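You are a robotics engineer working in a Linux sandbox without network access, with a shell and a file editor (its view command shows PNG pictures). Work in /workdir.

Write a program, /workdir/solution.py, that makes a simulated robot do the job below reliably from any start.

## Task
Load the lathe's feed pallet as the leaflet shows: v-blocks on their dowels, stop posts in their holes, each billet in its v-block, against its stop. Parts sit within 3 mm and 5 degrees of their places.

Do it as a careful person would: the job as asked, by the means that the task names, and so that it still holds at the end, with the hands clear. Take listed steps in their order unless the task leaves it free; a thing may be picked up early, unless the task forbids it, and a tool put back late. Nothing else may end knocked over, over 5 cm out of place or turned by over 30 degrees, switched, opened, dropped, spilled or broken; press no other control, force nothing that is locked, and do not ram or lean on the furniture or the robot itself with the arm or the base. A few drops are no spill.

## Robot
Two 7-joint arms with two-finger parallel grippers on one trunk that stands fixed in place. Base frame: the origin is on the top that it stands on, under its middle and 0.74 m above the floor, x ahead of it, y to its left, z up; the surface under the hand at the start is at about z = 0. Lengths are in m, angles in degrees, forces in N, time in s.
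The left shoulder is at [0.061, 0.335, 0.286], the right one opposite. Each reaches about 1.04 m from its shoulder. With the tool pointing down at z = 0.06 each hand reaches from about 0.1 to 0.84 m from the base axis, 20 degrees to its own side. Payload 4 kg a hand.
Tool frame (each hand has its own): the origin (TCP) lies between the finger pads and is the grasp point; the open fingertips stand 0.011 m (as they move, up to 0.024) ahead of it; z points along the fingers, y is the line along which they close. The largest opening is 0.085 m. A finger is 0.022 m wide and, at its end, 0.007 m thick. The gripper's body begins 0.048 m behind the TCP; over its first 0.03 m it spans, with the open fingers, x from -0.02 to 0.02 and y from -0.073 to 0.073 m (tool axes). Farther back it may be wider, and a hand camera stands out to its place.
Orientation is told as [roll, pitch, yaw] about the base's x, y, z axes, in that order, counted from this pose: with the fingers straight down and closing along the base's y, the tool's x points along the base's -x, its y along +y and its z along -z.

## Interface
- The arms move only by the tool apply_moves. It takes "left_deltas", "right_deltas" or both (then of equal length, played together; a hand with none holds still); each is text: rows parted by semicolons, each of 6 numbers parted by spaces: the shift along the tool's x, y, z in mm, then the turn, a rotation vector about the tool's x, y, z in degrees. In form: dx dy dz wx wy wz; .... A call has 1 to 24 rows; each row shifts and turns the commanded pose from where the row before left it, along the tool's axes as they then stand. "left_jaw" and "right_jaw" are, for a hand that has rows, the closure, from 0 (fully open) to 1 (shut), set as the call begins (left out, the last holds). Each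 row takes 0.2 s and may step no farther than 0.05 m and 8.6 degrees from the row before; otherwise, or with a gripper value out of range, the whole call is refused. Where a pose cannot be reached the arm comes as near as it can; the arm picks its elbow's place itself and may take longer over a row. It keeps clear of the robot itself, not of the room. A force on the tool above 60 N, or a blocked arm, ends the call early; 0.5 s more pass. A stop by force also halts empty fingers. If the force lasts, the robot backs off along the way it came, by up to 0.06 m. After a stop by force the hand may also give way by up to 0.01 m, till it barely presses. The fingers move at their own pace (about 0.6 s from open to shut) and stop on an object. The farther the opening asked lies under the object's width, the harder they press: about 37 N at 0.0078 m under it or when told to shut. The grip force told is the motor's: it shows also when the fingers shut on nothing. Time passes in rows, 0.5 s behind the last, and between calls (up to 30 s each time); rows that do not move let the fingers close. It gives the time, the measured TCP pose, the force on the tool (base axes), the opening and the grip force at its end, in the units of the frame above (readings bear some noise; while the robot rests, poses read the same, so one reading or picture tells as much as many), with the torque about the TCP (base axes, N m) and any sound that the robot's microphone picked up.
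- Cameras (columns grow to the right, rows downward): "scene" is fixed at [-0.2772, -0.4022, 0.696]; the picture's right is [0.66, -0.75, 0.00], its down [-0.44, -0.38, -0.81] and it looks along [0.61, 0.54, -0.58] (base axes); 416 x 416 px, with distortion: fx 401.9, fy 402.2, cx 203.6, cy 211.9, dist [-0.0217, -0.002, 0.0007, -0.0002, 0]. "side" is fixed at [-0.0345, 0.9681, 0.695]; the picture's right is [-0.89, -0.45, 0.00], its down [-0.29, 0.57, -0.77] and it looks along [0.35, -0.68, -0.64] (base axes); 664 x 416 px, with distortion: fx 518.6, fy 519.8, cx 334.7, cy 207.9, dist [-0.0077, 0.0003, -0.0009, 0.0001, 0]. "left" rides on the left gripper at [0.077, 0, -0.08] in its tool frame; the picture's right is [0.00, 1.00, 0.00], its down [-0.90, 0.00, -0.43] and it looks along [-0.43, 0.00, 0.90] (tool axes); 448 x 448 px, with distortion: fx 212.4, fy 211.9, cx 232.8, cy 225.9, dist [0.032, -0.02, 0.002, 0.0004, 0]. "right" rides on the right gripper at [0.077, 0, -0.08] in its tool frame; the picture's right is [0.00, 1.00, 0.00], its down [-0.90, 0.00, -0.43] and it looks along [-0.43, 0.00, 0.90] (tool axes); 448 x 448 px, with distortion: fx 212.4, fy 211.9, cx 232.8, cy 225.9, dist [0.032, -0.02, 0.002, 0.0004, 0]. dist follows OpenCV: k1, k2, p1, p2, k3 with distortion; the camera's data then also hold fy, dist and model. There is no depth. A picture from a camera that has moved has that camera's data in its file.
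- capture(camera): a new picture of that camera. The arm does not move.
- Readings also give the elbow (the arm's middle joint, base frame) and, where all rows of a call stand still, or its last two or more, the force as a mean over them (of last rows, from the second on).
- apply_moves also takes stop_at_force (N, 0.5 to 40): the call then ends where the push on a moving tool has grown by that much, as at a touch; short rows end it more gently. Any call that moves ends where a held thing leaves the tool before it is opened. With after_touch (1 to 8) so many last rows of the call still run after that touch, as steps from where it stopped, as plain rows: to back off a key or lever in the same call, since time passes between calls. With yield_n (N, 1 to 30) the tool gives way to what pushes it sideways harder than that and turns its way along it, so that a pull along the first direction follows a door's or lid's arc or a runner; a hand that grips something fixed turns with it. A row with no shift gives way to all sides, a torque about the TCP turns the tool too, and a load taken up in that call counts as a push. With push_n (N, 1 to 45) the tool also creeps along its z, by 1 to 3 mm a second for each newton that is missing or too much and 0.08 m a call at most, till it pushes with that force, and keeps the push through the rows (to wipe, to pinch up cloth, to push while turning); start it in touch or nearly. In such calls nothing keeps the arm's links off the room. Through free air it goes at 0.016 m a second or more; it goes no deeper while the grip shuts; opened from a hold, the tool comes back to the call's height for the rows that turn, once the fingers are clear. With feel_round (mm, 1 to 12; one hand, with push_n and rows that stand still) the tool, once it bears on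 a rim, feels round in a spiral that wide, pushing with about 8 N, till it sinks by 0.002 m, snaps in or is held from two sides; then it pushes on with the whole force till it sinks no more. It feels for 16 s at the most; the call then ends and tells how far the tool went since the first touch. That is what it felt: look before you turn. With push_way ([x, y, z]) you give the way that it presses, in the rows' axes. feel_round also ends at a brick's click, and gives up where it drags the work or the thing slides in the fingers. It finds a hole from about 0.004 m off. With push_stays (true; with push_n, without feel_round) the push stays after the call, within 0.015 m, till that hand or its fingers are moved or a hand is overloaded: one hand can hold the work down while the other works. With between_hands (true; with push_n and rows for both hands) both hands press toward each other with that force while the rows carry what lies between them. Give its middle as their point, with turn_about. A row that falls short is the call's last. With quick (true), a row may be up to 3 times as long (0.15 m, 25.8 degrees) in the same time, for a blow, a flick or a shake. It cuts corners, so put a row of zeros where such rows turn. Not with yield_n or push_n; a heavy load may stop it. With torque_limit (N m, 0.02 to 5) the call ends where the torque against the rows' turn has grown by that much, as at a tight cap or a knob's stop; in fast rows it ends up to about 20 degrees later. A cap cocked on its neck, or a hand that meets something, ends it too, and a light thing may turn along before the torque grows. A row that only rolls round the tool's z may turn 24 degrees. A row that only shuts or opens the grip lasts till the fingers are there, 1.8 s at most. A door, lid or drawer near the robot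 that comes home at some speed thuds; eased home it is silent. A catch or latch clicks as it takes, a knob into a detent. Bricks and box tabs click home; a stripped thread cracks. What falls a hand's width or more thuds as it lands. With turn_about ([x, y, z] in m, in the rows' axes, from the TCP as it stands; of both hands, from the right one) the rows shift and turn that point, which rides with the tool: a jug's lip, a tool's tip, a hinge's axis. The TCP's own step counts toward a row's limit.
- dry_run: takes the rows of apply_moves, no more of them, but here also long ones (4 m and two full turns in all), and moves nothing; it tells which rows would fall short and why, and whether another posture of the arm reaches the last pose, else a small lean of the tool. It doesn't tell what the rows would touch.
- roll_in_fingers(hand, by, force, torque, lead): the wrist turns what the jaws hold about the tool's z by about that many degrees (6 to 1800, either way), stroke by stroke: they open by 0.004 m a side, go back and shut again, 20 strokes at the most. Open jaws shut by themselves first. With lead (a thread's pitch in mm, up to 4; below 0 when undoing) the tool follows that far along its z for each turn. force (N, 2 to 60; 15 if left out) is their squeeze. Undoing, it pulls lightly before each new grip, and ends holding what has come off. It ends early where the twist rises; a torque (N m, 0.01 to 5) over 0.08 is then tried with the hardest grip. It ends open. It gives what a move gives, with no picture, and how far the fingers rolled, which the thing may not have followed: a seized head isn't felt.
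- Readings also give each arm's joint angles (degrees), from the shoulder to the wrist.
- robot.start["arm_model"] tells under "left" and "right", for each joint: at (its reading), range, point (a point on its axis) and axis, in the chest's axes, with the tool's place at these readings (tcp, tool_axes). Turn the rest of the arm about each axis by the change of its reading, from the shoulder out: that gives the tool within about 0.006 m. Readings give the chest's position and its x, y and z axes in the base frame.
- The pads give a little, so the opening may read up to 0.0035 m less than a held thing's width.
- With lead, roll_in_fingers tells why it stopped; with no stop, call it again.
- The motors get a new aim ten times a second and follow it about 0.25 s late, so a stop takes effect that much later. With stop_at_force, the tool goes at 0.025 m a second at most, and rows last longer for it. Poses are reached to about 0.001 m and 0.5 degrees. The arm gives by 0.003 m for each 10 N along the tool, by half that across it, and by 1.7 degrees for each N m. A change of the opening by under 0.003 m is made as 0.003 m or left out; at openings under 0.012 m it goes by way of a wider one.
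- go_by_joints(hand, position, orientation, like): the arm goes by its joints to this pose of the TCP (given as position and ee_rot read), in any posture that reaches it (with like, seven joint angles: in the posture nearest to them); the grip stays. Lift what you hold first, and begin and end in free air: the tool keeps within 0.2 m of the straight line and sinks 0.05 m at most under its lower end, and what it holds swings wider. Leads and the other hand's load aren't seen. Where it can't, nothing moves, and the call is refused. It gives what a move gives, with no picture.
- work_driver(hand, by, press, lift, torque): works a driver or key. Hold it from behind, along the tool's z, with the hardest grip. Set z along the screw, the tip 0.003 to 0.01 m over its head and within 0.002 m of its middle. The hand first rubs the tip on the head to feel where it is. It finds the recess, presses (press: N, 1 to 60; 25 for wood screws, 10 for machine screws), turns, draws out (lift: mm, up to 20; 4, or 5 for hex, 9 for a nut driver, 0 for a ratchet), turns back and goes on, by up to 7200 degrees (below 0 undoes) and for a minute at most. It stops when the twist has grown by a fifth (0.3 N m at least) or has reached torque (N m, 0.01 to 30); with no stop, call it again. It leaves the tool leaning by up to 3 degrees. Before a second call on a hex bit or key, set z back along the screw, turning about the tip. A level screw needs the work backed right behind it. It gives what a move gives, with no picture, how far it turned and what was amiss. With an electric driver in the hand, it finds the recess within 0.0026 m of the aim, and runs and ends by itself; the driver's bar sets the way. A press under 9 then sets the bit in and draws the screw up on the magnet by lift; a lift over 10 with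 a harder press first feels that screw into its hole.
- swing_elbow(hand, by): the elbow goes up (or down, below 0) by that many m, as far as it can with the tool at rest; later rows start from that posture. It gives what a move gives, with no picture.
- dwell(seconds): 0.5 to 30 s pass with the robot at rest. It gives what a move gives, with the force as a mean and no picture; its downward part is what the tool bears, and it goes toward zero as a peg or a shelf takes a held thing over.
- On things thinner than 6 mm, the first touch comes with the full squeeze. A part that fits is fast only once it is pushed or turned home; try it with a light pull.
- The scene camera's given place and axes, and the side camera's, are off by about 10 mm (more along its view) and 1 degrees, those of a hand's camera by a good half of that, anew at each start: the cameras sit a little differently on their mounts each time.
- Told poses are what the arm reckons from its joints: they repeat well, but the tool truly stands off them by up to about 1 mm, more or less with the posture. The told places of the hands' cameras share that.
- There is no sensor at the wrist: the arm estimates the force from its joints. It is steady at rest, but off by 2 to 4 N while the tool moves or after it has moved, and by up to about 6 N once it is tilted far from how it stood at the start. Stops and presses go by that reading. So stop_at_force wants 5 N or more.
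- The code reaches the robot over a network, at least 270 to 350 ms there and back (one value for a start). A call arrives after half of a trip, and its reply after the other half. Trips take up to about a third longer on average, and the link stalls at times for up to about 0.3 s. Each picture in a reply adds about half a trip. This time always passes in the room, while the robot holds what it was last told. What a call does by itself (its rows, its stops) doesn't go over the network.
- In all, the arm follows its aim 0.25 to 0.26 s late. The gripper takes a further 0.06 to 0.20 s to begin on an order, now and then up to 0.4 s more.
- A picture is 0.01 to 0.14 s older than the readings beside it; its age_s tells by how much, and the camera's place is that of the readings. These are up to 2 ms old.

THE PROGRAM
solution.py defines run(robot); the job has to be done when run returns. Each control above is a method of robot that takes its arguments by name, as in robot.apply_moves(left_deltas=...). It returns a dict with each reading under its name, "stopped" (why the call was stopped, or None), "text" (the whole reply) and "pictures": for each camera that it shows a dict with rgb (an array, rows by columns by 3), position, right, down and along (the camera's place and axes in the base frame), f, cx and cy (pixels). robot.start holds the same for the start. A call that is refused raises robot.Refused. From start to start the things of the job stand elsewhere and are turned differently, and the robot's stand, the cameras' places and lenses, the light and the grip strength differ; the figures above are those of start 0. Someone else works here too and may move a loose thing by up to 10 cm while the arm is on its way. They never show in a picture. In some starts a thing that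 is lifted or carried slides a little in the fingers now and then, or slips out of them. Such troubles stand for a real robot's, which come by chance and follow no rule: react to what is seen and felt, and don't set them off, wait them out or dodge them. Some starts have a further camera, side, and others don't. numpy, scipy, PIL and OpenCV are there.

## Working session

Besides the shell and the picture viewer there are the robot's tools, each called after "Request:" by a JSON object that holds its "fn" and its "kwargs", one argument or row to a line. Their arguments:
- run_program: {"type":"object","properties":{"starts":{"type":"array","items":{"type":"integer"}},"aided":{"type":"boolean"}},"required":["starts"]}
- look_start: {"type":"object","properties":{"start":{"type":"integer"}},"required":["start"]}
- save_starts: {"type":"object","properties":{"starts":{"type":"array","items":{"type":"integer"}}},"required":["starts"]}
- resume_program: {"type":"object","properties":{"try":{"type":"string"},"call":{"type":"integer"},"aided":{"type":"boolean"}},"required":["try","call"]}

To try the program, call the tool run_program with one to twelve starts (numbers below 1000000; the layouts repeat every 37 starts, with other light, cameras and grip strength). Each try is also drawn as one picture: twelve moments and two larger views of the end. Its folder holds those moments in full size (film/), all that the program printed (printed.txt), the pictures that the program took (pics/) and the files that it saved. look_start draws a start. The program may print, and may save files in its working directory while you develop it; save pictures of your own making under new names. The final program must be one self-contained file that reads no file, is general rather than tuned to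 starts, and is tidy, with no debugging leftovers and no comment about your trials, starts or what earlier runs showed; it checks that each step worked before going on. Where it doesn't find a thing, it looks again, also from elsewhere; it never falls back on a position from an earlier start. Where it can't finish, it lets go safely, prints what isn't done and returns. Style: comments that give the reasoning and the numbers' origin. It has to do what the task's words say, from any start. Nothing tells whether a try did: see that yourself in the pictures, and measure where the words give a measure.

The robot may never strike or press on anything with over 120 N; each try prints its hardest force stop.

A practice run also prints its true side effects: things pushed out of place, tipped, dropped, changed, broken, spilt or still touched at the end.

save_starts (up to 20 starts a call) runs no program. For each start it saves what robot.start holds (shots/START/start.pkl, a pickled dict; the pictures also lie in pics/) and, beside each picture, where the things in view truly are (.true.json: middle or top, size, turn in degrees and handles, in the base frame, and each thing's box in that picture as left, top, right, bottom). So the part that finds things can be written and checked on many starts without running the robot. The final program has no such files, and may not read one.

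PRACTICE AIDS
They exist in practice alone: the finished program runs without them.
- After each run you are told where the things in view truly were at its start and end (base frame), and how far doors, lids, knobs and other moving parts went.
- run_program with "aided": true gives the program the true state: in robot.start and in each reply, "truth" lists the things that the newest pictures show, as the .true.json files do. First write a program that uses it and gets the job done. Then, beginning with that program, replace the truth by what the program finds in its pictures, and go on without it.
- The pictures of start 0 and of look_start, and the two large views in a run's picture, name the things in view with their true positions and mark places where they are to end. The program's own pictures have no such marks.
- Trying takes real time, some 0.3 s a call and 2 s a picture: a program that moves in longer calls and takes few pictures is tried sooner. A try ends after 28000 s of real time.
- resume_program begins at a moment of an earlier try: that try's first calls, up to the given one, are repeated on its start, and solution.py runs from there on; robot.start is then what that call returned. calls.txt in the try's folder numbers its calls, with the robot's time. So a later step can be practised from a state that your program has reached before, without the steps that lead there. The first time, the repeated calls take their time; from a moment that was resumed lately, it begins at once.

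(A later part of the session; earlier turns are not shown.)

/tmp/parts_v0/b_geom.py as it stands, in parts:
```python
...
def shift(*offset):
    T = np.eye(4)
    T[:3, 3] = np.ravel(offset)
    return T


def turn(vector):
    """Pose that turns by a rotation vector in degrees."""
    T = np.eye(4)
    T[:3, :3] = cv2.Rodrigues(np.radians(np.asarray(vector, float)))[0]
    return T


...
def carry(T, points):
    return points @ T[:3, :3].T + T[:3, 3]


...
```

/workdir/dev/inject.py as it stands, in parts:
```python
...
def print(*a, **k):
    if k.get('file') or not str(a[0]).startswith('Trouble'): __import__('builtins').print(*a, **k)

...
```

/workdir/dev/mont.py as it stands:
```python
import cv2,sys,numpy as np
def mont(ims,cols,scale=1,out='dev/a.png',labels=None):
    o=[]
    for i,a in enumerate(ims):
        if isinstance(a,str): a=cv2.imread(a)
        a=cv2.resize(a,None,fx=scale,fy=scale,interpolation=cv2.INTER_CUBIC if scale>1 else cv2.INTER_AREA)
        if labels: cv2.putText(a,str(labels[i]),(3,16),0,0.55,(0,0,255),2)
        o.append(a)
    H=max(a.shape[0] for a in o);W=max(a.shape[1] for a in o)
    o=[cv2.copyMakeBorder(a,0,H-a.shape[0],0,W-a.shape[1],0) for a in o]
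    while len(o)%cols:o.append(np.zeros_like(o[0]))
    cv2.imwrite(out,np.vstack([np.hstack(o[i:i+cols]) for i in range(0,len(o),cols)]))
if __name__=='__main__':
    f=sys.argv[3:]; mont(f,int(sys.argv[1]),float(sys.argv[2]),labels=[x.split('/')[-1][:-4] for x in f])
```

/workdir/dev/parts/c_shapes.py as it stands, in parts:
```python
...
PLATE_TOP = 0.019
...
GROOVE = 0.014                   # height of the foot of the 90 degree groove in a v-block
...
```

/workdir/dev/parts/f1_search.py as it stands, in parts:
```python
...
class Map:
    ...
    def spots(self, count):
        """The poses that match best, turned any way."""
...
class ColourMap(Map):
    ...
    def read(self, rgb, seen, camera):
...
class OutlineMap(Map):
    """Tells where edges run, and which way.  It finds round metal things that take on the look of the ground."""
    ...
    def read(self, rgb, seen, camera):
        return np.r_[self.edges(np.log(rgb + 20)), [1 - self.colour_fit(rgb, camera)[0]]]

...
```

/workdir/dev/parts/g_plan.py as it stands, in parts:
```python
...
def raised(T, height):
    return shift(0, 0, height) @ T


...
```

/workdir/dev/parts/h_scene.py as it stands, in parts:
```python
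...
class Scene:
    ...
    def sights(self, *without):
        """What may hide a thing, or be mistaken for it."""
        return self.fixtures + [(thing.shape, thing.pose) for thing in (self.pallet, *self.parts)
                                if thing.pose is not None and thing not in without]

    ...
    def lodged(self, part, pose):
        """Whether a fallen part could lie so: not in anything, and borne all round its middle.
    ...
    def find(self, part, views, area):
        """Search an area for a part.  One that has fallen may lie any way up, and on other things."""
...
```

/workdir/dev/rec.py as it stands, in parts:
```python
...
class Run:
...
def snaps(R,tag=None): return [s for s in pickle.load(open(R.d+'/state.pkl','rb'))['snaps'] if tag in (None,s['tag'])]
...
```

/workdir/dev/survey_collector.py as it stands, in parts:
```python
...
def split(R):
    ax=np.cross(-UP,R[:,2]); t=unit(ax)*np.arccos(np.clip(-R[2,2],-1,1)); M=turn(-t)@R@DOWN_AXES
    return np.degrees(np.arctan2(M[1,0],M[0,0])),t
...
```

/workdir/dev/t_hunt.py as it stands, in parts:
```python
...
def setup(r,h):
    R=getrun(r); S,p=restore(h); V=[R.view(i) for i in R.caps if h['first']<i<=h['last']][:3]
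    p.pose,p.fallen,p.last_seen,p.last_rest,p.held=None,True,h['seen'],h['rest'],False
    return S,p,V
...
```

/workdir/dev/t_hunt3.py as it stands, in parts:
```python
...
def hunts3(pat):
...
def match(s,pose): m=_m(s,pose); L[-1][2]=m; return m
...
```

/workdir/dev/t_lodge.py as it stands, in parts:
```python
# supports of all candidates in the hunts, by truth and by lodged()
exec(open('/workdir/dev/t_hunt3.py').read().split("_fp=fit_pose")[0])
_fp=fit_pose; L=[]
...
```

View /workdir/dev/a.png

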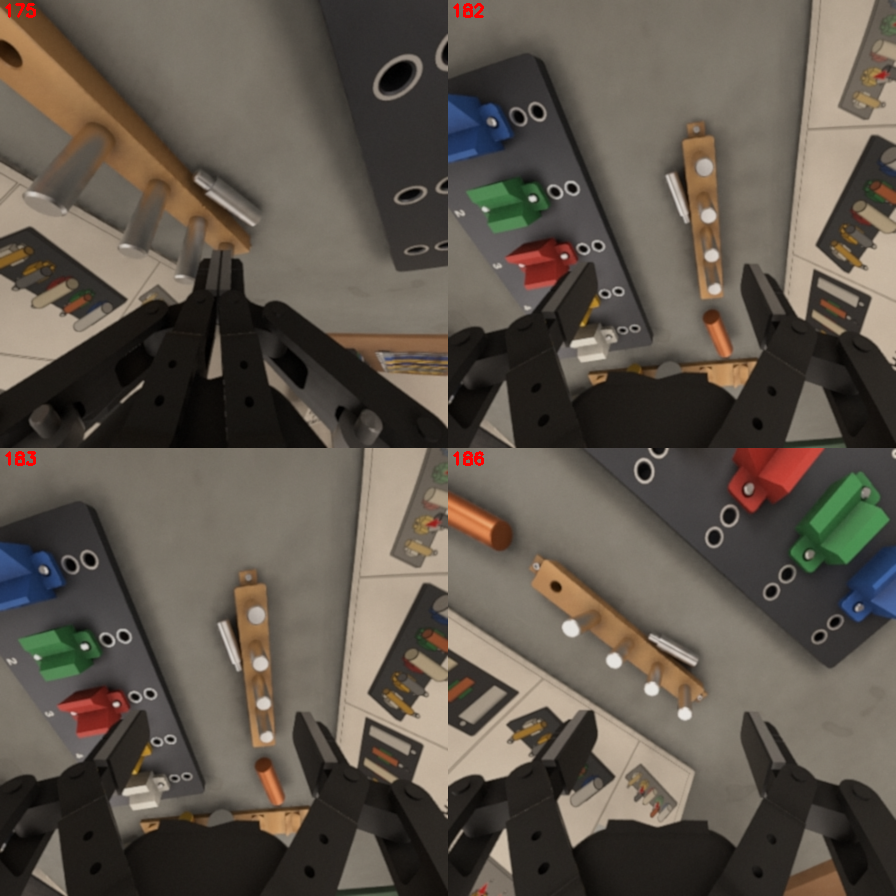

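```bash
cd /workdir && cat dev/parts/f1_search.py dev/parts/f2_parts.py; cat > dev/t_a.py <<'E'
exec(open('/workdir/dev/rec.py').read())
R=Run('040_start531')
c=[i for i in R.caps if 391<i<405]
R2=Run('040_start543')
c2=[i for i in R2.caps if 168<i<182]
print(c,c2)
mont([R.file[i] for i in c[:3]]+[R2.file[i] for i in c2[:3]],3,1,labels=c[:3]+c2[:3])
E
python3 dev/t_a.py
```

```text
# ------------------------------------------------------------------- finding

# Ranges of log(red/green), log(green/blue) and log(brightness), each counted from the bench
# top's own, which takes out the light and the camera's colour cast.  Bare metal mirrors the
# grey bench, so it is told by its stripes instead: by how it differs from its surroundings.
COLOURS = {
    "pallet": ((-0.12, 0.08), (-0.25, -0.04), (-1.3, -0.1)),        # bluer than the shadow round it
    "wood": ((0.12, 0.45), (0.15, 0.6), (-0.6, 0.7)),
    "blue": ((-1.2, -0.22), (-1.2, -0.28), (-2, 2)),
    "green": ((-1.5, -0.35), (0.2, 1.0), (-2, 2)),
    "red": ((0.6, 2.0), (-0.2, 0.3), (-2, 2)),
    "yellow": ((-0.05, 0.45), (0.6, 3.0), (-2, 2)),
    "white": ((-0.08, 0.08), (-0.08, 0.1), (0.2, 2)),
    "brass": ((-0.02, 0.4), (0.35, 2.0), (-2, 2)),
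    "copper": ((0.28, 0.8), (0.15, 0.7), (-2, 2)),
    "nylon": ((-0.06, 0.1), (-0.04, 0.16), (0.25, 2)),
    "aluminium": ((-0.09, 0.09), (-0.12, 0.08), (-1, 2)),
    "steel": ((-0.12, 0.09), (-0.2, 0.06), (-1.2, 1)),
}
BARE_METAL = ("aluminium", "steel")


class Map:
    """Pictures laid onto a level plane, so that things show in their true size and from all sides at once.

    The plane cuts a thing that lies as in rest.  An area is a level frame and the half
    lengths of a rectangle about its origin.  Each cell is the mean of what the views show there.
    """

    cell = 0.004
    blank = 0.02        # the weight of an empty view in that mean; a steep one from 0.25 weighs 4

    def __init__(self, thing, rest, views, area, others):
        self.thing, self.shape, self.rest = thing, thing.shape, rest
        self.frame = area[0] @ shift(-area[1], -area[2], 0)
        xs, ys = np.meshgrid(*(np.arange(0, 2 * half, self.cell) for half in area[1:]))
        height = self.height()
        points = carry(self.frame, np.c_[xs.ravel(), ys.ravel(), np.full(xs.size, height)])
        total, cover = 0, self.blank
        for view in views:
            local = carry(inv(view.eye), points)
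            uv = view.pixels(local).reshape(*xs.shape, 2)
            # near and steep sight counts most
            weight = (view.eye[2, 3] - height) ** 2 / norm(local, axis=1) ** 3 * (local[:, 2] > 0.02)
            weight = weight.reshape(xs.shape) * sample(view.open_pixels(others), uv)
            total, cover = total + weight * self.read(sample(view.rgb, uv), weight > 0, view.camera), cover + weight
        self.layers = (total / cover).astype(np.float32)

    def height(self):
        return carry(self.rest, self.shape.middle)[2]

    def colour_fit(self, rgb, camera):
        """From 0 to 1, how far each cell has the thing's colour; and its brightness over the bench's."""
        low, high = np.array(COLOURS[self.thing.colour]).T
        tone = tones(rgb) - camera.bench
        tone[rgb.min(2) > 235] = (0, 0, 0.5)        # where the picture burns out, it is white
        return np.clip(0.5 + np.minimum(tone - low, high - tone) / (0.05, 0.05, 0.15), 0, 1).prod(2), tone[..., 2]

    def footprint(self, pose):
        half = int(self.shape.radius / self.cell) + 8
        inside = np.zeros((2 * half + 1, 2 * half + 1), np.uint8)
        for solid in self.shape.solids:
            corners = (solid - self.shape.middle) @ pose[:2, :3].T / self.cell + half
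            cv2.fillConvexPoly(inside, cv2.convexHull(np.rint(corners).astype(np.int32)), 1)
        return inside

    def match(self, pose):
        """Near 1 where the map shows the thing so placed; 0 on an even ground."""
        pose = inv(self.frame) @ pose
        centre = tuple(carry(pose, self.shape.middle)[:2] / self.cell)
        return sum(float((cv2.getRectSubPix(layer, weights.shape, centre) * weights).sum())
                   for layer, weights in zip(self.layers, self.stencil(pose)))

    def spots(self, count):
        """The poses that match best, turned any way."""
        turns = [turn(yaw * Z) @ self.rest for yaw in np.arange(0, 180, 4 if self.shape.radius > 0.1 else 10)]
        matches = np.array([sum(cv2.filter2D(layer, -1, weights, borderType=cv2.BORDER_CONSTANT)
                                for layer, weights in zip(self.layers, self.stencil(pose))) for pose in turns])
        best = matches.max(0)
        tops = np.argwhere((best == maximum_filter(best, round(0.036 / self.cell)))
                           & (best > max(0.12, 0.6 * best.max())))
        spots = []
        for row, column in sorted(tops, key=lambda top: -best[tuple(top)])[:count]:
            pose = turns[matches[:, row, column].argmax()]
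            x, y, _ = carry(pose, self.shape.middle)
            spots.append(self.frame @ shift(column * self.cell - x, row * self.cell - y, 0) @ pose)
        return spots


class ColourMap(Map):
    """Tells, from 0 to 1, how far the views agree that a cell has the thing's colour."""

    least = 0.22        # the score of chance edges on a good match

    def read(self, rgb, seen, camera):
        fits, brightness = self.colour_fit(rgb, camera)
        if self.thing.colour in BARE_METAL:
            level = np.where(seen, np.clip(128 + 80 * brightness, 0, 255), 128).astype(np.uint8)
            above = (level.astype(float) - cv2.medianBlur(level, 25)) / 80
            # a shadow is only dark; metal has a highlight within its width
            fits *= np.clip(abs(above) / 0.15 - 0.3, 0, 1) * np.clip(maximum_filter(fits * above, 7) / 0.2, 0, 1)
        return fits[None]

    def stencil(self, pose):
        """Weights that average over the footprint, less the average over a band round it."""
        inside = self.footprint(pose)
        band = cv2.dilate(inside, np.ones((9, 9))) - cv2.dilate(inside, np.ones((3, 3)))
        return [inside / inside.sum() - band / band.sum()]


class OutlineMap(Map):
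    """Tells where edges run, and which way.  It finds round metal things that take on the look of the ground."""

    blank = 2           # any clutter has edges, so a single view counts for less
    least = 0.13

    @property
    def cell(self):
        return self.shape.barrel[0] / 6

    def height(self):
        """The outline is sharpest at the axis of a lying thing, and at the head of a standing one."""
        return carry(self.rest, np.outer(self.shape.barrel[1:], Z))[:, 2].max()

    @staticmethod
    def edges(image):
        """Edges as vectors up to 1 long, at twice their angle: so it is all one which side is brighter."""
        slope = np.atleast_3d(cv2.Sobel(image, -1, 1, 0) + 1j * cv2.Sobel(image, -1, 0, 1)) / 8
        field = (slope ** 2).sum(2) / ((abs(slope) ** 2).sum(2) + 0.05 ** 2)    # 0.05 is well over the grain
        return np.array([field.real, field.imag])

    def read(self, rgb, seen, camera):
        return np.r_[self.edges(np.log(rgb + 20)), [1 - self.colour_fit(rgb, camera)[0]]]

    def stencil(self, pose):
        """Weights that average along the footprint's outline.  A wrong colour on the crown counts against it."""
        inside = self.footprint(pose)
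        field = self.edges(cv2.GaussianBlur(inside / np.float32(2), (0, 0), 0.7))
        crown = cv2.erode(inside, np.ones((5, 5)))      # the flanks mirror what stands beside it
        return [*field / norm(field, axis=0).sum(), -0.5 * crown / crown.sum()]


def tones(rgb):
    red, green, blue = np.moveaxis(np.log(rgb + 4), -1, 0)
    return np.stack([red - green, green - blue, (red + green + blue) / 3], axis=-1)


def bench_tones(views):
    """The tones of the bench top: it fills most of the ground before the robot."""
    points = box(np.arange(0.05, 0.6, 0.02), np.arange(-0.25, 0.5, 0.02), (0,))
    seen = np.vstack([tones(sample(v.rgb, v.project(points[v.sees(points)])[None]))[0] for v in views])
    return np.median(seen[(cdist(seen[::10], seen) < 0.1).sum(1).argsort()[-20:] * 10], axis=0)


def best_views(views, shape, pose, others, count, least=0.2):
    """The views that show most of a thing, and largest."""
    points = carry(pose, shape.probes)
    worth = [v.sees(points, others).mean() ** 3 / norm(v.eye[:3, 3] - pose[:3, 3]) for v in views]
    return [views[k] for k in np.argsort(worth)[::-1][:count] if worth[k] > least]


def search(thing, views, area, others, rests, doubt, sift=lambda pose, support: True, rough=False, by=ColourMap):
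    """Where a thing most likely is, by a kind of map and by its edges together: (score, pose or None).

    rests are the ways it may lie, each with the turns that its footprint cannot tell apart.
    The score is the edges' support times the map's match.  Rough views, from cameras not yet calibrated,
    disagree by up to 20 mm: the edges of only one are fitted, and the map is read where they agree.
    """
    best = (by.least, None)
    for rest, yaws in rests:
        # Known things are masked out, but for the flat-topped ones that a fallen part could lie on at this height.
        level = carry(rest, thing.shape.middle)[2] + 0.008 if thing.fallen else 0
        masked = [(shape, T) for shape, T in others if shape.barrel or carry(T, shape.corners)[:, 2].max() > level]
        ground = by(thing, rest, views, area, masked)
        for spot in ground.spots(6):        # two billets give up to four patches as white as the white block
            near = best_views(views, thing.shape, spot, others, 1 if rough else 3)
            pivot = shift(carry(spot, thing.shape.middle))
            for start in [pivot @ turn(yaw * Z) @ inv(pivot) @ spot for yaw in yaws if near]:
                # Other things' edges can draw a free fit off to where it cannot be; then a tighter one is tried.
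                fits = (fit_pose(near, thing.shape, start, np.multiply(doubt, k), others) for k in (1, 0.3))
                for pose, support in itertools.islice((fit for fit in fits if sift(*fit)), 1):
                    best = max(best, (support * ground.match(spot if rough else pose), pose), key=lambda fit: fit[0])
    return best


# ------------------------------------------------------- the parts and places

class Thing:
    """Something that is looked for: its shape, its colour and where it is."""

    def __init__(self, name, colour, shape, rests):
        self.name, self.colour, self.shape = name, colour, shape
        self.rests = rests      # how it may lie on the bench, the usual way first; see search()
        self.pose = None        # in the base frame; None while it is not known
        self.fallen = False     # it may lie any way up, and on other things


class Part(Thing):
    """A thing that goes onto the pallet."""

    step = 0            # of the leaflet
    depth = 0.010       # how far past the centre of a hold the fingertips go
    lead = 0.0          # how far over its seat it first meets the pallet
    doubt = ()          # how far off a found pose may be, along and about the base's axes
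    holds = ()          # (centre, closing direction, width, cost)
    spins = ()          # turns that leave it looking the same
    faint = 0.5         # the least support with which it shows where it is expected
    plain = 0.55        # and with which it is believed to lie where nothing is known to bear it
    maps = [ColourMap]  # how it is looked for, in turn
    stands = []         # rests at fixed heights, in which it may also be found

    def __init__(self, name, colour, shape, rests, station, y, z):
        super().__init__(name, colour, shape, rests)
        self.station = station
        self.place = shift(PITCH * (station - 2), y, PLATE_TOP + z)     # on the pallet
        self.held = self.done = False
        self.last_seen = None       # a point near which to look when the pose is lost
        self.last_rest = None       # the pose that it was taken from, or lost from
        self.tries = 0
        self.failures = []          # (side, tool pose) of grips that did not work

    def lying(self, vector):
        """Turned by a rotation vector and set on the bench."""
        return shift(0, 0, -carry(turn(vector), self.shape.corners)[:, 2].min()) @ turn(vector)

    def normal(self, pose):
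        """The same pose, told in the way that the holds expect."""
        return pose

    def offset(self, seat):
        """How far it is from a seat: distance and angle."""
        angle = min(apart(self.pose, seat @ spin)[1] for spin in self.spins)
        return norm(carry(self.pose, self.shape.middle) - carry(seat, self.shape.middle)), angle


class Block(Part):
    step, lead, doubt = 1, DOWEL_TOP - PLATE_TOP, (0.004, 0.004, 0.001, 0, 0, 12)
    spins = (np.eye(4), turn(180 * Z))
    # By its sides; by the ends of its body, in the middle or at one cheek; by its lugs.
    holds = ((GROOVE * Z, X, 0.048, 0), (0.018 * Z, Y, 0.040, 2), ((0.016, 0, 0.023), Y, 0.040, 5),
             ((-0.016, 0, 0.023), Y, 0.040, 5), (0.005 * Z, Y, 0.074, 8))

    def __init__(self, station, colour, height):
        super().__init__(f"{colour} v-block", colour, block_shape(height), [], station, BLOCK_Y, 0)
        half, whole = range(0, 180, 60), range(0, 360, 60)
        self.rests = [(np.eye(4), half), (self.lying(90 * Y), whole),
                      (self.lying(180 * Y), half), (self.lying(126 * X), whole)]


class Round(Part):
    """A part that is round about its z."""

    def normal(self, pose):
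        return pose @ turn(heading(-pose[2, :2]) * Z) if abs(pose[2, 2]) < 0.8 else pose     # x points down

    def offset(self, seat):
        cosine = max(self.pose[:3, 2] @ (seat @ spin)[:3, 2] for spin in self.spins)
        return super().offset(seat)[0], np.degrees(np.arccos(np.clip(cosine, -1, 1)))

    def end_holds(self):
        """Lying against something, it can only be taken by its ends, with the fingers set off to the free side."""
        length = self.shape.high[2] - self.shape.low[2]
        return [(self.shape.middle + off * Y, Z, length, 3 + abs(off) / 0.004)
                for off in (0, 0.005, -0.005, 0.008, -0.008) if length < 0.082]


class Post(Round):
    step, lead, doubt = 2, SPIGOT, (0.003, 0.003, 0.001, 1, 1, 0)
    faint = 0.38        # it mirrors the rack and the bench
    plain = 0.75        # it is so small that the edges of other things can look much like it
    maps = [OutlineMap]
    # Dropped, it often lands upright: in a hole or on the bench (12 to 19 mm up), or on the rack or the pallet.
    stands = [(shift(height * Z), (0,)) for height in (0.016, 0.030)]
    spins = [turn(a * Z) for a in range(0, 360, 30)]

    def __init__(self, station, hole):
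        super().__init__(f"stop post {station + 1}", "steel", post_shape(), [], station, hole, 0)
        self.rests = [(self.lying(90 * Y), (0, 180))]
        # Upright, by its upper half from any side; lying, wherever there is room.
        self.holds = [(height * Z, turn(a * Z)[:3, 0], 2 * POST_RADIUS, cost)
                      for a in range(0, 180, 30) for height, cost in ((0.039, 0), (0.028, 1))]
        self.holds += [(height * Z, Y, 2 * POST_RADIUS, 3) for height in (0.047, 0.016, 0.005)] + self.end_holds()

    def normal(self, pose):
        """A fallen post that seems nearly upright, or nearly flat on the bench, is quite so."""
        middle, axis = carry(pose, self.shape.middle), pose[:3, 2]
        if self.fallen and axis[2] > 0.975:
            return shift(middle - self.shape.middle)
        if self.fallen and abs(axis[2]) < 0.15 and middle[2] < POST_RADIUS + 0.0045:
            return shift(*middle[:2], POST_RADIUS) @ turn(heading(axis) * Z) @ turn(90 * Y) @ shift(-self.shape.middle)
        return super().normal(pose)


class Billet(Round):
    lead, doubt = 0.008, (0.004, 0.004, 0.004, 6, 6, 4)
    faint = 0.43        # aluminium mirrors a grey bench
    maps = [ColourMap, OutlineMap]
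    spins = [turn(flip * X) @ turn(roll * Z) for flip in (0, 180) for roll in (0, 18, -18)]

    def __init__(self, station, metal, length, diameter, hole, block_height):
        axis = GROOVE + diameter / np.sqrt(2)       # its height in the 90 degree groove
        super().__init__(f"{metal} billet", metal, billet_shape(length, diameter), [],
                         station, hole - POST_RADIUS - length / 2, axis)
        self.place = self.place @ turn(90 * Z) @ turn(90 * Y)
        self.length, self.diameter = length, diameter
        self.step = 3 if hole == FAR_HOLE else 4
        self.depth = min(self.depth, axis - block_height - 0.001)       # the fingertips must clear the block
        self.rests = [(shift(0.005 * Z) @ self.lying(90 * Y), (0,))]    # on the bench, or 10 mm up on its rack
        # Metal billets weigh 0.5 kg and tip in the pads unless held near the middle; nylon weighs a third of that.
        offsets = (0, 0.012, -0.012) + ((0.03, -0.03, 0.048, -0.048) if metal == "nylon" else ())
        self.holds = [(along * Z, turn(roll * Z)[:3, 1], diameter, np.sqrt(abs(along) / 0.002) + abs(roll) / 10)
                      for along in offsets for roll in (0, 18, -18)] + self.end_holds()


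def make_parts():
    parts = []
    for station, (colour, height, metal, length, diameter) in enumerate(PLAN):
        hole = FAR_HOLE if length > 0.1 else NEAR_HOLE
        parts += [Block(station, colour, height), Post(station, hole),
                  Billet(station, metal, length, diameter, hole, height)]
    return sorted(parts, key=lambda part: part.step)


RACK, LEAFLET, RING = rack_shape(), leaflet_shape(), add_ring(Shape(drum(0.0085, -0.001, 0)), 0, 0, 0)

# The robot's own columns, and its camera pole that leans back from a foot, as the cameras show them.
ROBOT = [(Shape(drum(0.05, 0, 0.34)), shift(0.06, y, 0)) for y in (-0.33, 0.33)]
ROBOT.append((Shape(drum(0.055, 0, 0.16), np.r_[circle(0.03, 0.1, -0.02), circle(0.03, 0.8, -0.2)]), np.eye(4)))

# The post rack is screwed to the bench, so the bench is told from it, with x toward the wall.
BENCH_TOP = (shift(-0.12, 0, 0), 0.40, 0.59)
WALL = Shape(box((0.333, 0.5), (-2, 2), (0, 0.2)), box((0.32, 0.5), (-2, 2), (0.2, 1.5)))   # with a margin for elbows
BILLET_RACK = Shape(box((-0.24, 0.07), (-0.34, -0.28), (0, 0.008)))


[393, 395, 397, 400, 402, 404] [170, 172, 174, 177, 179, 181]
```

View /workdir/dev/a.png

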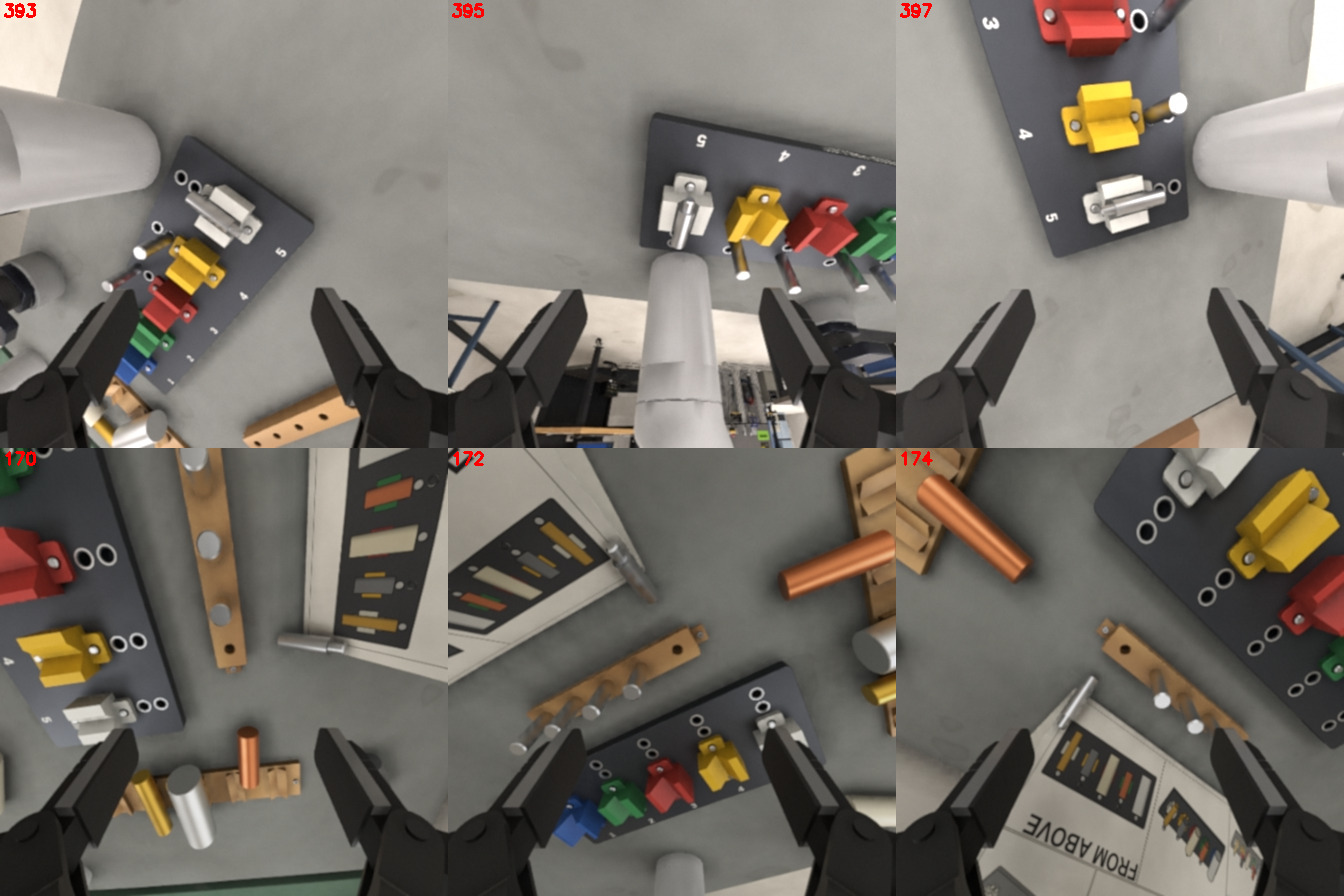

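```bash
cd /workdir && cat dev/t_hunt3.py; cat dev/lib.py | head -40; cat > dev/t_a.py <<'E'
exec(open('/workdir/dev/rec.py').read())
R=Run('040_start531')
ss=snaps(R); print([(s['tag'],s.get('call')) for s in ss][-8:], ss[-1].keys())
E
python3 dev/t_a.py
```

```text
# Scene.find on the first three views of each hunt in the drop runs, against the true centres: t_hunt3.py glob [idx]
exec(open('/workdir/dev/t_hunt.py').read().split("def one(a)")[0])
def hunts3(pat):
    H=[]
    for d in sorted(glob.glob('/workdir/runs/'+pat)):
        old=[]
        for h in pickle.load(open(d+'/state.pkl','rb'))['hunts']:
            if h['seen'] is None: continue
            key=(h['part'],tuple(h['seen'].round(3)))
            if old.count(key)<2: H.append((d.split('/')[-1],h))
            old.append(key)
    return H
_fp=fit_pose; L=[]; _m=Map.match
def fit_pose(*a,**k):
    r=_fp(*a,**k); L.append([r[0],r[1],None]); return r
def match(s,pose): m=_m(s,pose); L[-1][2]=m; return m
Map.match=match
def one(a):
    k,(r,h)=a; S,p,V=setup(r,h); L.clear(); t0=time.time(); key='stop post' if isinstance(p,Post) else p.name
    known=[carry(q.pose,q.shape.middle) for q in S.parts if q is not p and q.pose is not None and type(q) is type(p)]
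    ts={tuple(t['centre']):t for v in V for t in v.truth if t['name']==key and t['centre'][2]>0 and all(norm(c-t['centre'])>.008 for c in known)}
    inside=[t for t in ts.values() if (abs(t['centre']-h['seen'])[:2]<.2).all()]
    ok=S.find(p,V,(shift(h['seen']*(1,1,0)),.22,.22)); dist=lambda U:min([norm(carry(U,p.shape.middle)-t['centre']) for t in ts.values()],default=1)
    e=dist(p.pose) if ok else None
    res=('MISS' if inside else 'none') if not ok else 'ok' if e<.004 else 'OFF' if e<.015 else 'FALSE'
    C=[(dist(U)<.02,s*m,s,m,(carry(U,p.shape.middle)*1e3).round().tolist()) for U,s,m in L if m is not None]
    return res,k,r[-3:],p.name,[(t['centre'],t['tilt']) for t in inside],'found %s up %.2f'%((carry(p.pose,p.shape.middle)*1e3).round(),p.pose[2,2]) if ok else '',time.time()-t0,C
if __name__=='__main__':
    from multiprocessing import Pool; import collections
    H=list(enumerate(hunts3(sys.argv[1]))); H=[H[int(i)] for i in sys.argv[2:]] or H
    with Pool(2) as P: A=P.map(one,H,2)
    print(collections.Counter(a[0] for a in A),'time',np.percentile([a[-2] for a in A],(50,100)))
    for a in A:
        if a[0] not in('ok','none') or len(sys.argv)>2: print(*a[:-2],'best true %.2f'%max([c[1] for c in a[-1] if c[0]],default=0))
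    print('true',np.sort([max(c[1] for c in a[-1] if c[0]) for a in A if any(c[0] for c in a[-1])])[:14])
    print('false',[(a[1],round(float(c[1]),2),c[4]) for a in A for c in sorted([c for c in a[-1] if not c[0]],key=lambda c:-c[1])[:1] if c[1]>.125])
import glob,pickle,sys,json,time
sys.path.insert(0,'/workdir/dev')
from mont import mont
for _f in sorted(glob.glob('/workdir/dev/parts/*.py')): exec(compile(open(_f).read(),_f,'exec'))
def draw(view,items,sc=3,crop=True,others=(),pad=14):
    im=cv2.resize(view.rgb[...,::-1].clip(0,255).astype(np.uint8),None,fx=sc,fy=sc,interpolation=cv2.INTER_CUBIC); alls=[]
    for shape,T in items:
        eye=carry(inv(T),view.eye[:3,3]); e=shape.outline(eye)[:,:3] if len(shape.edges) else shape.skin
        e=e[~shape.hides(eye,e,-0.0005)]; p=carry(T,e)
        if len(shape.edges): p=p[view.sees(p,others)]
        uv=view.project(p); alls.append(uv)
        for u,v in (uv+.5)*sc-.5:
            if abs(u)<9999 and abs(v)<9999: cv2.circle(im,(int(round(u)),int(round(v))),1,(255,0,255),-1)
    if crop:
        uv=np.vstack(alls)
        if len(uv):
            a=np.clip(uv.min(0)-pad,0,440).astype(int)*sc; b=np.clip(uv.max(0)+pad,8,448).astype(int)*sc; im=im[a[1]:b[1],a[0]:b[0]]
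    return im
def truth(s):
    T={}
    for f in glob.glob(f'/workdir/shots/{s}/pics/*.true.json'):
        for t in json.load(open(f))['things']: T[(t['name'],tuple(t['centre']))]=t
    return list(T.values())
def tpose(t):
    c=np.array(t['centre']); n=t['name']
    if 'billet' in n: return shift(c)@turn(t['yaw']*Z)@turn(90*Y)
    if 'post' in n: return shift(c[0],c[1],t['foot_top_z'][0]+SPIGOT)
    return shift(c[0],c[1],t['foot_top_z'][0])@turn(t['yaw']*Z)
[('inhand', 370), ('seated', 379), ('refit', 379), ('plan', 379), ('refit', 383), ('plan', 383), ('hunt0', 391), ('hunt', 391)] dict_keys(['call', 'tag', 'part', 'pallet', 'rack', 'leaflets', 'parts', 'side', 'grip', 'grip0', 'width'])
```

```bash
cd /workdir && sed -n 1,30p dev/t_hunt.py; cat > dev/t_a.py <<'E'
import sys; sys.argv=['x']
exec(open('/workdir/dev/t_hunt3.py').read().split("if __name__")[0])
H=hunts3('040_start531'); print(len(H))
k=[i for i,(r,h) in enumerate(H) if h['part']==9][0]
r,h=H[k]; S,p,V=setup(r,h); print(p.name,len(V),h['seen'])
true=np.array([.205,.367,.044])
others=S.sights(p,S.pallet); area=(shift(h['seen']*(1,1,0)),.22,.22)
ims=[]
for level in (0,PLATE_TOP,PLATE_TOP+GROOVE+.003):
    rest=raised(p.rests[0][0],level)
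    lv=carry(rest,p.shape.middle)[2]+.008
    masked=[(s,T) for s,T in others if s.barrel or carry(T,s.corners)[:,2].max()>lv]
    g=OutlineMap(p,rest,V,area,masked)
    U=shift(*true[:2],0)@turn(-84*Z)@shift(*-carry(rest,p.shape.middle)[:2],0)@rest
    print(level,lv,len(masked),[round(carry(T,s.corners)[:,2].max(),3) for s,T in others],'true match',g.match(U))
    for s in g.spots(6): print('  ',(carry(s,p.shape.middle)*1e3).round(),round(g.match(s),2))
L.clear(); print(S.find(p,V,area))
for U,s,m in L: print((carry(U,p.shape.middle)*1e3).round(),round(s,2),m, S.lodged(p,U))
E
python3 dev/t_a.py
```

```text
# scores Scene.find on the labelled hunts: python t_hunt.py 'glob' [indices]
import os; os.environ['OMP_NUM_THREADS']=os.environ['OPENBLAS_NUM_THREADS']='1'
exec(open('/workdir/dev/rec.py').read()); cv2.setNumThreads(1)
from functools import lru_cache
@lru_cache(None)
def getrun(r): return Run(r)
def hunts(pat='034_*'):
    H=[]
    for d in sorted(glob.glob('/workdir/runs/'+pat)):
        H+=[(d.split('/')[-1],h) for h in pickle.load(open(d+'/state.pkl','rb'))['hunts'] if h['seen'] is not None and h['pose'] is not None]
    return H
def setup(r,h):
    R=getrun(r); S,p=restore(h); V=[R.view(i) for i in R.caps if h['first']<i<=h['last']][:3]
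    p.pose,p.fallen,p.last_seen,p.last_rest,p.held=None,True,h['seen'],h['rest'],False
    return S,p,V
def one(a):
    k,(r,h)=a; S,p,V=setup(r,h); t0=time.time(); ok=S.find(p,V,(shift(h['seen']*(1,1,0)),.22,.22)); T=h['pose']
    err=p.offset(T) if ok else None
    res='MISS' if not ok else 'ok' if err[0]<.004 and err[1]<10 else 'FLIP' if err[0]<.015 and err[1]>160 else 'WRONG'
    return res,k,r[-3:],p.name,h['truth']['centre'],h['truth']['tilt'],'true sup %.2f'%h['sup'],'dist %.0f'%(1e3*norm((h['truth']['centre']-h['seen'])[:2])),'' if not ok else 'found %s up %.2f err %.1f %.0f'%((carry(p.pose,p.shape.middle)*1e3).round(),p.pose[2,2],err[0]*1e3,err[1]),round(time.time()-t0),err
if __name__=='__main__':
    from multiprocessing import Pool; import collections
    H=list(enumerate(hunts(sys.argv[1]))); H=[H[int(i)] for i in sys.argv[2:]] or H; C=collections.Counter(); ts=[]; E=[]
    with Pool(2) as P:
        for x in P.imap(one,H,2):
            C[x[0]]+=1; ts.append(x[-2]); E+=[x[-1]] if x[0]=='ok' else []
            if x[0]!='ok' or len(sys.argv)>2: print(*x[:-1],flush=True)
    print(dict(C),'time',np.percentile(ts,(50,100)),'err',np.percentile(np.array(E)*(1e3,1),(50,95),axis=0).T.tolist())
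7
stop post 5 3 [0.19 0.37 0.1 ]Traceback (most recent call last):
  File "/workdir/dev/t_a.py", line 15, in <module>
    print(level,lv,len(masked),[round(carry(T,s.corners)[:,2].max(),3) for s,T in others],'true match',g.match(U))
                                                                                                       ~~~~~~~^^^
  File "<string>", line 16, in match
IndexError: list index out of range
```

```bash
cd /workdir && sed -i 's/^ims=\[\]/L.append([0,0,0])/' dev/t_a.py && python3 dev/t_a.py
```

```text
7
stop post 5 3 [0.19 0.37 0.1 ]
0 0.016 19 [np.float64(0.34), np.float64(0.34), np.float64(0.8), np.float64(0.017), np.float64(0.262), np.float64(0.053), np.float64(0.045), np.float64(0.05), np.float64(0.047), np.float64(0.044), np.float64(0.073), np.float64(0.072), np.float64(0.071), np.float64(0.071), np.float64(0.051), np.float64(0.046), np.float64(0.028), np.float64(0.032), np.float64(0.033)] true match -0.031157918256025628
   [194. 403.   8.] 0.3
   [301. 378.   8.] 0.27
   [307. 317.   8.] 0.26
   [239. 426.   8.] 0.25
0.019 0.035 18 [np.float64(0.34), np.float64(0.34), np.float64(0.8), np.float64(0.017), np.float64(0.262), np.float64(0.053), np.float64(0.045), np.float64(0.05), np.float64(0.047), np.float64(0.044), np.float64(0.073), np.float64(0.072), np.float64(0.071), np.float64(0.071), np.float64(0.051), np.float64(0.046), np.float64(0.028), np.float64(0.032), np.float64(0.033)] true match -0.0014684288762509823
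   [211. 409.  27.] 0.25
   [245. 423.  27.] 0.23
   [311. 329.  27.] 0.22
   [309. 307.  27.] 0.21
0.036000000000000004 0.052000000000000005 14 [np.float64(0.34), np.float64(0.34), np.float64(0.8), np.float64(0.017), np.float64(0.262), np.float64(0.053), np.float64(0.045), np.float64(0.05), np.float64(0.047), np.float64(0.044), np.float64(0.073), np.float64(0.072), np.float64(0.071), np.float64(0.071), np.float64(0.051), np.float64(0.046), np.float64(0.028), np.float64(0.032), np.float64(0.033)] true match -0.28979338486612377
   [202. 351.  44.] 0.45
   [198. 382.  44.] 0.41
   [205. 409.  44.] 0.27
False
[192. 401.  18.] 0.35 None False
[192. 401.   9.] 0.26 None False
[196. 401.  18.] 0.34 None False
[193. 403.  11.] 0.25 None False
[300. 379.   7.] 0.18 0.27618113067001104 True
[299. 377.  18.] 0.2 None False
[300. 378.   7.] 0.18 0.25497672194615006 True
[307. 315.   7.] 0.19 0.2762312423437834 True
[307. 314.   8.] 0.2 0.25286352448165417 True
[242. 423.  19.] 0.22 0.19701066799461842 True
[243. 423.  19.] 0.23 0.21789722796529531 True
[205. 402.  18.] 0.31 None False
[211. 404.  24.] 0.25 0.17710190952053986 True
[207. 402.  18.] 0.35 None False
[210. 403.  28.] 0.27 0.13599597204239144 True
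[248. 423.  20.] 0.23 0.20563746290281415 True
[244. 423.  20.] 0.23 0.2262930702418089 True
[304. 328.  19.] 0.2 None False
[312. 329.  27.] 0.09 None False
[304. 328.  19.] 0.2 None False
[312. 328.  27.] 0.09 None False
[307. 302.  19.] 0.2 None False
[306. 306.  26.] 0.16 0.17913397261872888 True
[307. 305.  19.] 0.22 None False
[308. 308.  26.] 0.13 None False
[201. 358.  39.] 0.54 None False
[201. 352.  45.] 0.5 None False
[202. 351.  44.] 0.48 None False
[202. 351.  44.] 0.48 None False
[198. 382.  43.] 0.52 None False
[198. 382.  44.] 0.5 None False
[199. 381.  42.] 0.49 None False
[198. 381.  43.] 0.49 None False
[197. 402.  44.] 0.26 None False
[202. 407.  44.] 0.21 None False
[211. 401.  54.] 0.29 0.26214522820494124 True
[230. 348.  38.] 0.41 None False
[230. 347.  38.] 0.42 None False
[192. 360.  37.] 0.39 None False
[190. 361.  35.] 0.37 None False
[200. 385.  39.] 0.38 None False
[203. 393.  35.] 0.28 None False
[214. 371.  46.] 0.48 None False
[212. 374.  49.] 0.42 None False
[188. 350.  62.] 0.4 -0.10518778413534165 True
[297. 410.  58.] 0.26 None False
[305. 409.  50.] 0.08 None False
[288. 308.  50.] 0.3 None False
[284. 311.  52.] 0.19 0.108825613555382 True
[280. 378.  54.] 0.36 0.04294520430266857 True
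[223. 403.  51.] 0.28 0.09345048666000366 True
```

```bash
cd /workdir && cat > solution.py <<'E'
def run(robot):
    rows = ["0 0 0 0 0 0"] * 5 + ["-2.367 2.606 1.085 0 0 0"] * 19
    try:
        r = robot.apply_moves(left_deltas=";".join(rows), push_n=12, push_way=[0.4924, 0.0868, 0.866], stop_at_force=25)
        print({k: v for k, v in r.items() if k.startswith("left") or k in ("stopped", "time")})
    except robot.Refused as e:
        print("refused", e)
    robot.capture(camera="left")
    robot.capture(camera="scene")
E
```

```text
(no output)
```

Request:
{"fn": "resume_program", "kwargs": {
  "try": "040_start535",
  "call": 177
}}

```text
start 535: the program ran to its end; ended at 399 s after 3 calls; force stops 1, the hardest at 60 N; side effects: none; picture: runs/041_start535/film.png
truly, at the start (base frame, m): pallet plate middle [0.264, 0.193, 0.015], turned -85.0 degrees; blue v-block middle [0.604, 0.528, 0.017], turned -155.0 degrees; stop post middle [0.465, 0.288, 0.038], turned -90.0 degrees; aluminium billet middle [0.38, -0.11, 0.034], turned -90.0 degrees; green v-block middle [0.223, 0.61, 0.013], turned 13.0 degrees; stop post middle [0.465, 0.244, 0.038], turned -90.0 degrees; copper billet middle [0.47, 0.013, 0.014], turned 103.0 degrees; red v-block middle [0.456, 0.609, 0.016], turned -126.0 degrees; stop post middle [0.465, 0.2, 0.038], turned -90.0 degrees; nylon billet middle [0.177, -0.149, 0.024], turned -156.0 degrees; yellow v-block middle [0.353, 0.459, 0.014], turned 129.0 degrees; stop post middle [0.465, 0.156, 0.038], turned -90.0 degrees; steel billet middle [0.591, -0.068, 0.016], turned 143.0 degrees; white v-block middle [0.46, 0.456, 0.012], turned 150.0 degrees; stop post middle [0.465, 0.112, 0.038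], turned -90.0 degrees; brass billet middle [0.318, -0.11, 0.022], turned -90.0 degrees
truly, at the end (base frame, m): pallet plate middle [0.264, 0.193, 0.015], turned -85.0 degrees; blue v-block middle [0.248, 0.344, 0.036], turned 95.0 degrees; stop post middle [0.465, 0.288, 0.038], turned -90.0 degrees; aluminium billet middle [0.38, -0.11, 0.034], turned -90.0 degrees; green v-block middle [0.255, 0.269, 0.032], turned -85.0 degrees; stop post middle [0.465, 0.244, 0.038], turned -90.0 degrees; copper billet middle [0.47, 0.013, 0.014], turned 103.0 degrees; red v-block middle [0.261, 0.193, 0.035], turned -85.0 degrees; stop post middle [0.465, 0.2, 0.038], turned -90.0 degrees; nylon billet middle [0.177, -0.149, 0.024], turned -156.0 degrees; yellow v-block middle [0.267, 0.118, 0.033], turned 95.0 degrees; stop post middle [0.465, 0.156, 0.038], turned -90.0 degrees; steel billet middle [0.591, -0.068, 0.016], turned 143.0 degrees; white v-block middle [0.274, 0.041, 0.031], turned 95.0 degrees; stop post middle [0.437, 0.244, 0.008], turned -168.0 degrees; brass billet middle [0.318, -0.11, 0.022], turned -90.0 degrees
{'stopped': 'stopped in row 9 (left hand): the force on the tool passed its limit at 60 N (the readings are from after the stop); the commanded pose is now the measured one', 'time': 398.2, 'left_position': [0.4246, 0.2347, 0.0392], 'left_ee_rot': [-5.7, -29.4, 61.6], 'left_ft_force': [0.4, 0.1, -1.1], 'left_torque': [0.04, -0.06, 0.09], 'left_finger_gap': 0.0, 'left_grasp_force': 0.0, 'left_joint angles': [26.0, 40.9, -17.3, 126.4, 75.0, 43.0, 11.0], 'left_elbow': [0.309, 0.215, 0.6047], "left joints allow a turn about the tool's z of": [170.0, -330.0]}
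```

```bash
cd /workdir && cat > solution.py <<'E'
def run(robot):
    def show(r):
        print({k[5:]: v for k, v in r.items() if k in ("left_position", "left_ft_force", "left_torque", "left_finger_gap")}, r["stopped"])
    way = [0.4924, 0.0868, 0.866]
    show(robot.apply_moves(left_deltas=";".join(["0 0 0 0 0 0"] * 2), push_n=12, push_way=way))
    show(robot.apply_moves(left_deltas=";".join(["0 0 0 0 0 0"] * 3), push_n=12, push_way=way))
    robot.capture(camera="left")
    for _ in range(6):
        show(robot.apply_moves(left_deltas="-2.367 2.606 1.085 0 0 0", push_n=12, push_way=way))
    robot.capture(camera="left")
    robot.capture(camera="scene")
E
```

```text
(no output)
```

Request:
{"fn": "resume_program", "kwargs": {
  "try": "040_start535",
  "call": 177
}}

```text
start 535: the program ran to its end; ended at 407 s after 11 calls; force stops 1, the hardest at 60 N; side effects: fp stop4 is still touched; picture: runs/042_start535/film.png
truly, at the start (base frame, m): pallet plate middle [0.264, 0.193, 0.015], turned -85.0 degrees; blue v-block middle [0.604, 0.528, 0.017], turned -155.0 degrees; stop post middle [0.465, 0.288, 0.038], turned -90.0 degrees; aluminium billet middle [0.38, -0.11, 0.034], turned -90.0 degrees; green v-block middle [0.223, 0.61, 0.013], turned 13.0 degrees; stop post middle [0.465, 0.244, 0.038], turned -90.0 degrees; copper billet middle [0.47, 0.013, 0.014], turned 103.0 degrees; red v-block middle [0.456, 0.609, 0.016], turned -126.0 degrees; stop post middle [0.465, 0.2, 0.038], turned -90.0 degrees; nylon billet middle [0.177, -0.149, 0.024], turned -156.0 degrees; yellow v-block middle [0.353, 0.459, 0.014], turned 129.0 degrees; stop post middle [0.465, 0.156, 0.038], turned -90.0 degrees; steel billet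 middle [0.591, -0.068, 0.016], turned 143.0 degrees; white v-block middle [0.46, 0.456, 0.012], turned 150.0 degrees; stop post middle [0.465, 0.112, 0.038], turned -90.0 degrees; brass billet middle [0.318, -0.11, 0.022], turned -90.0 degrees
truly, at the end (base frame, m): pallet plate middle [0.264, 0.193, 0.015], turned -85.0 degrees; blue v-block middle [0.248, 0.344, 0.036], turned 95.0 degrees; stop post middle [0.465, 0.288, 0.038], turned -90.0 degrees; aluminium billet middle [0.38, -0.11, 0.034], turned -90.0 degrees; green v-block middle [0.255, 0.269, 0.032], turned -85.0 degrees; stop post middle [0.465, 0.244, 0.038], turned -90.0 degrees; copper billet middle [0.47, 0.013, 0.014], turned 103.0 degrees; red v-block middle [0.261, 0.193, 0.035], turned -85.0 degrees; stop post middle [0.465, 0.2, 0.038], turned -90.0 degrees; nylon billet middle [0.177, -0.149, 0.024], turned -156.0 degrees; yellow v-block middle [0.267, 0.118, 0.033], turned 95.0 degrees; stop post middle [0.465, 0.156, 0.038], turned -90.0 degrees; steel billet middle [0.591, -0.068, 0.016], turned 143.0 degrees; white v-block middle [0.274, 0.041, 0.031], turned 95.0 degrees; stop post middle [0.441, 0.247, 0.008], turned -180.0 degrees; brass billet middle [0.318, -0.11, 0.022], turned -90.0 degrees
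{'position': [0.4256, 0.2315, 0.0406], 'ft_force': [-0.7, 1.3, 7.6], 'torque': [0.02, -0.04, 0.14], 'finger_gap': 0.0} None
{'position': [0.4256, 0.2315, 0.0405], 'ft_force': [-1.9, 1.3, 11.9], 'torque': [0.03, -0.05, 0.14], 'finger_gap': 0.0} None
{'position': [0.4255, 0.2317, 0.0405], 'ft_force': [-0.5, -2.4, 11.6], 'torque': [-0.08, -0.05, 0.16], 'finger_gap': 0.0} None
{'position': [0.4252, 0.2344, 0.0393], 'ft_force': [0.5, 0.1, 0.2], 'torque': [-0.02, 0.01, 0.07], 'finger_gap': 0.0} stopped in row 1 (left hand): the force on the tool passed its limit at 60 N (the readings are from after the stop); the commanded pose is now the measured one
{'position': [0.4237, 0.2374, 0.0362], 'ft_force': [0.4, -3.6, 5.8], 'torque': [0.3, 0.23, 0.25], 'finger_gap': 0.0} None
{'position': [0.4227, 0.2397, 0.0356], 'ft_force': [-2.1, -4.6, 8.0], 'torque': [0.26, 0.02, 0.21], 'finger_gap': 0.0} None
{'position': [0.4218, 0.2458, 0.0312], 'ft_force': [-0.3, -0.3, 0.3], 'torque': [0.04, 0.04, 0.0], 'finger_gap': 0.0} None
{'position': [0.4209, 0.2479, 0.0298], 'ft_force': [-1.8, -2.5, 5.9], 'torque': [0.06, 0.11, 0.01], 'finger_gap': 0.0} None
```

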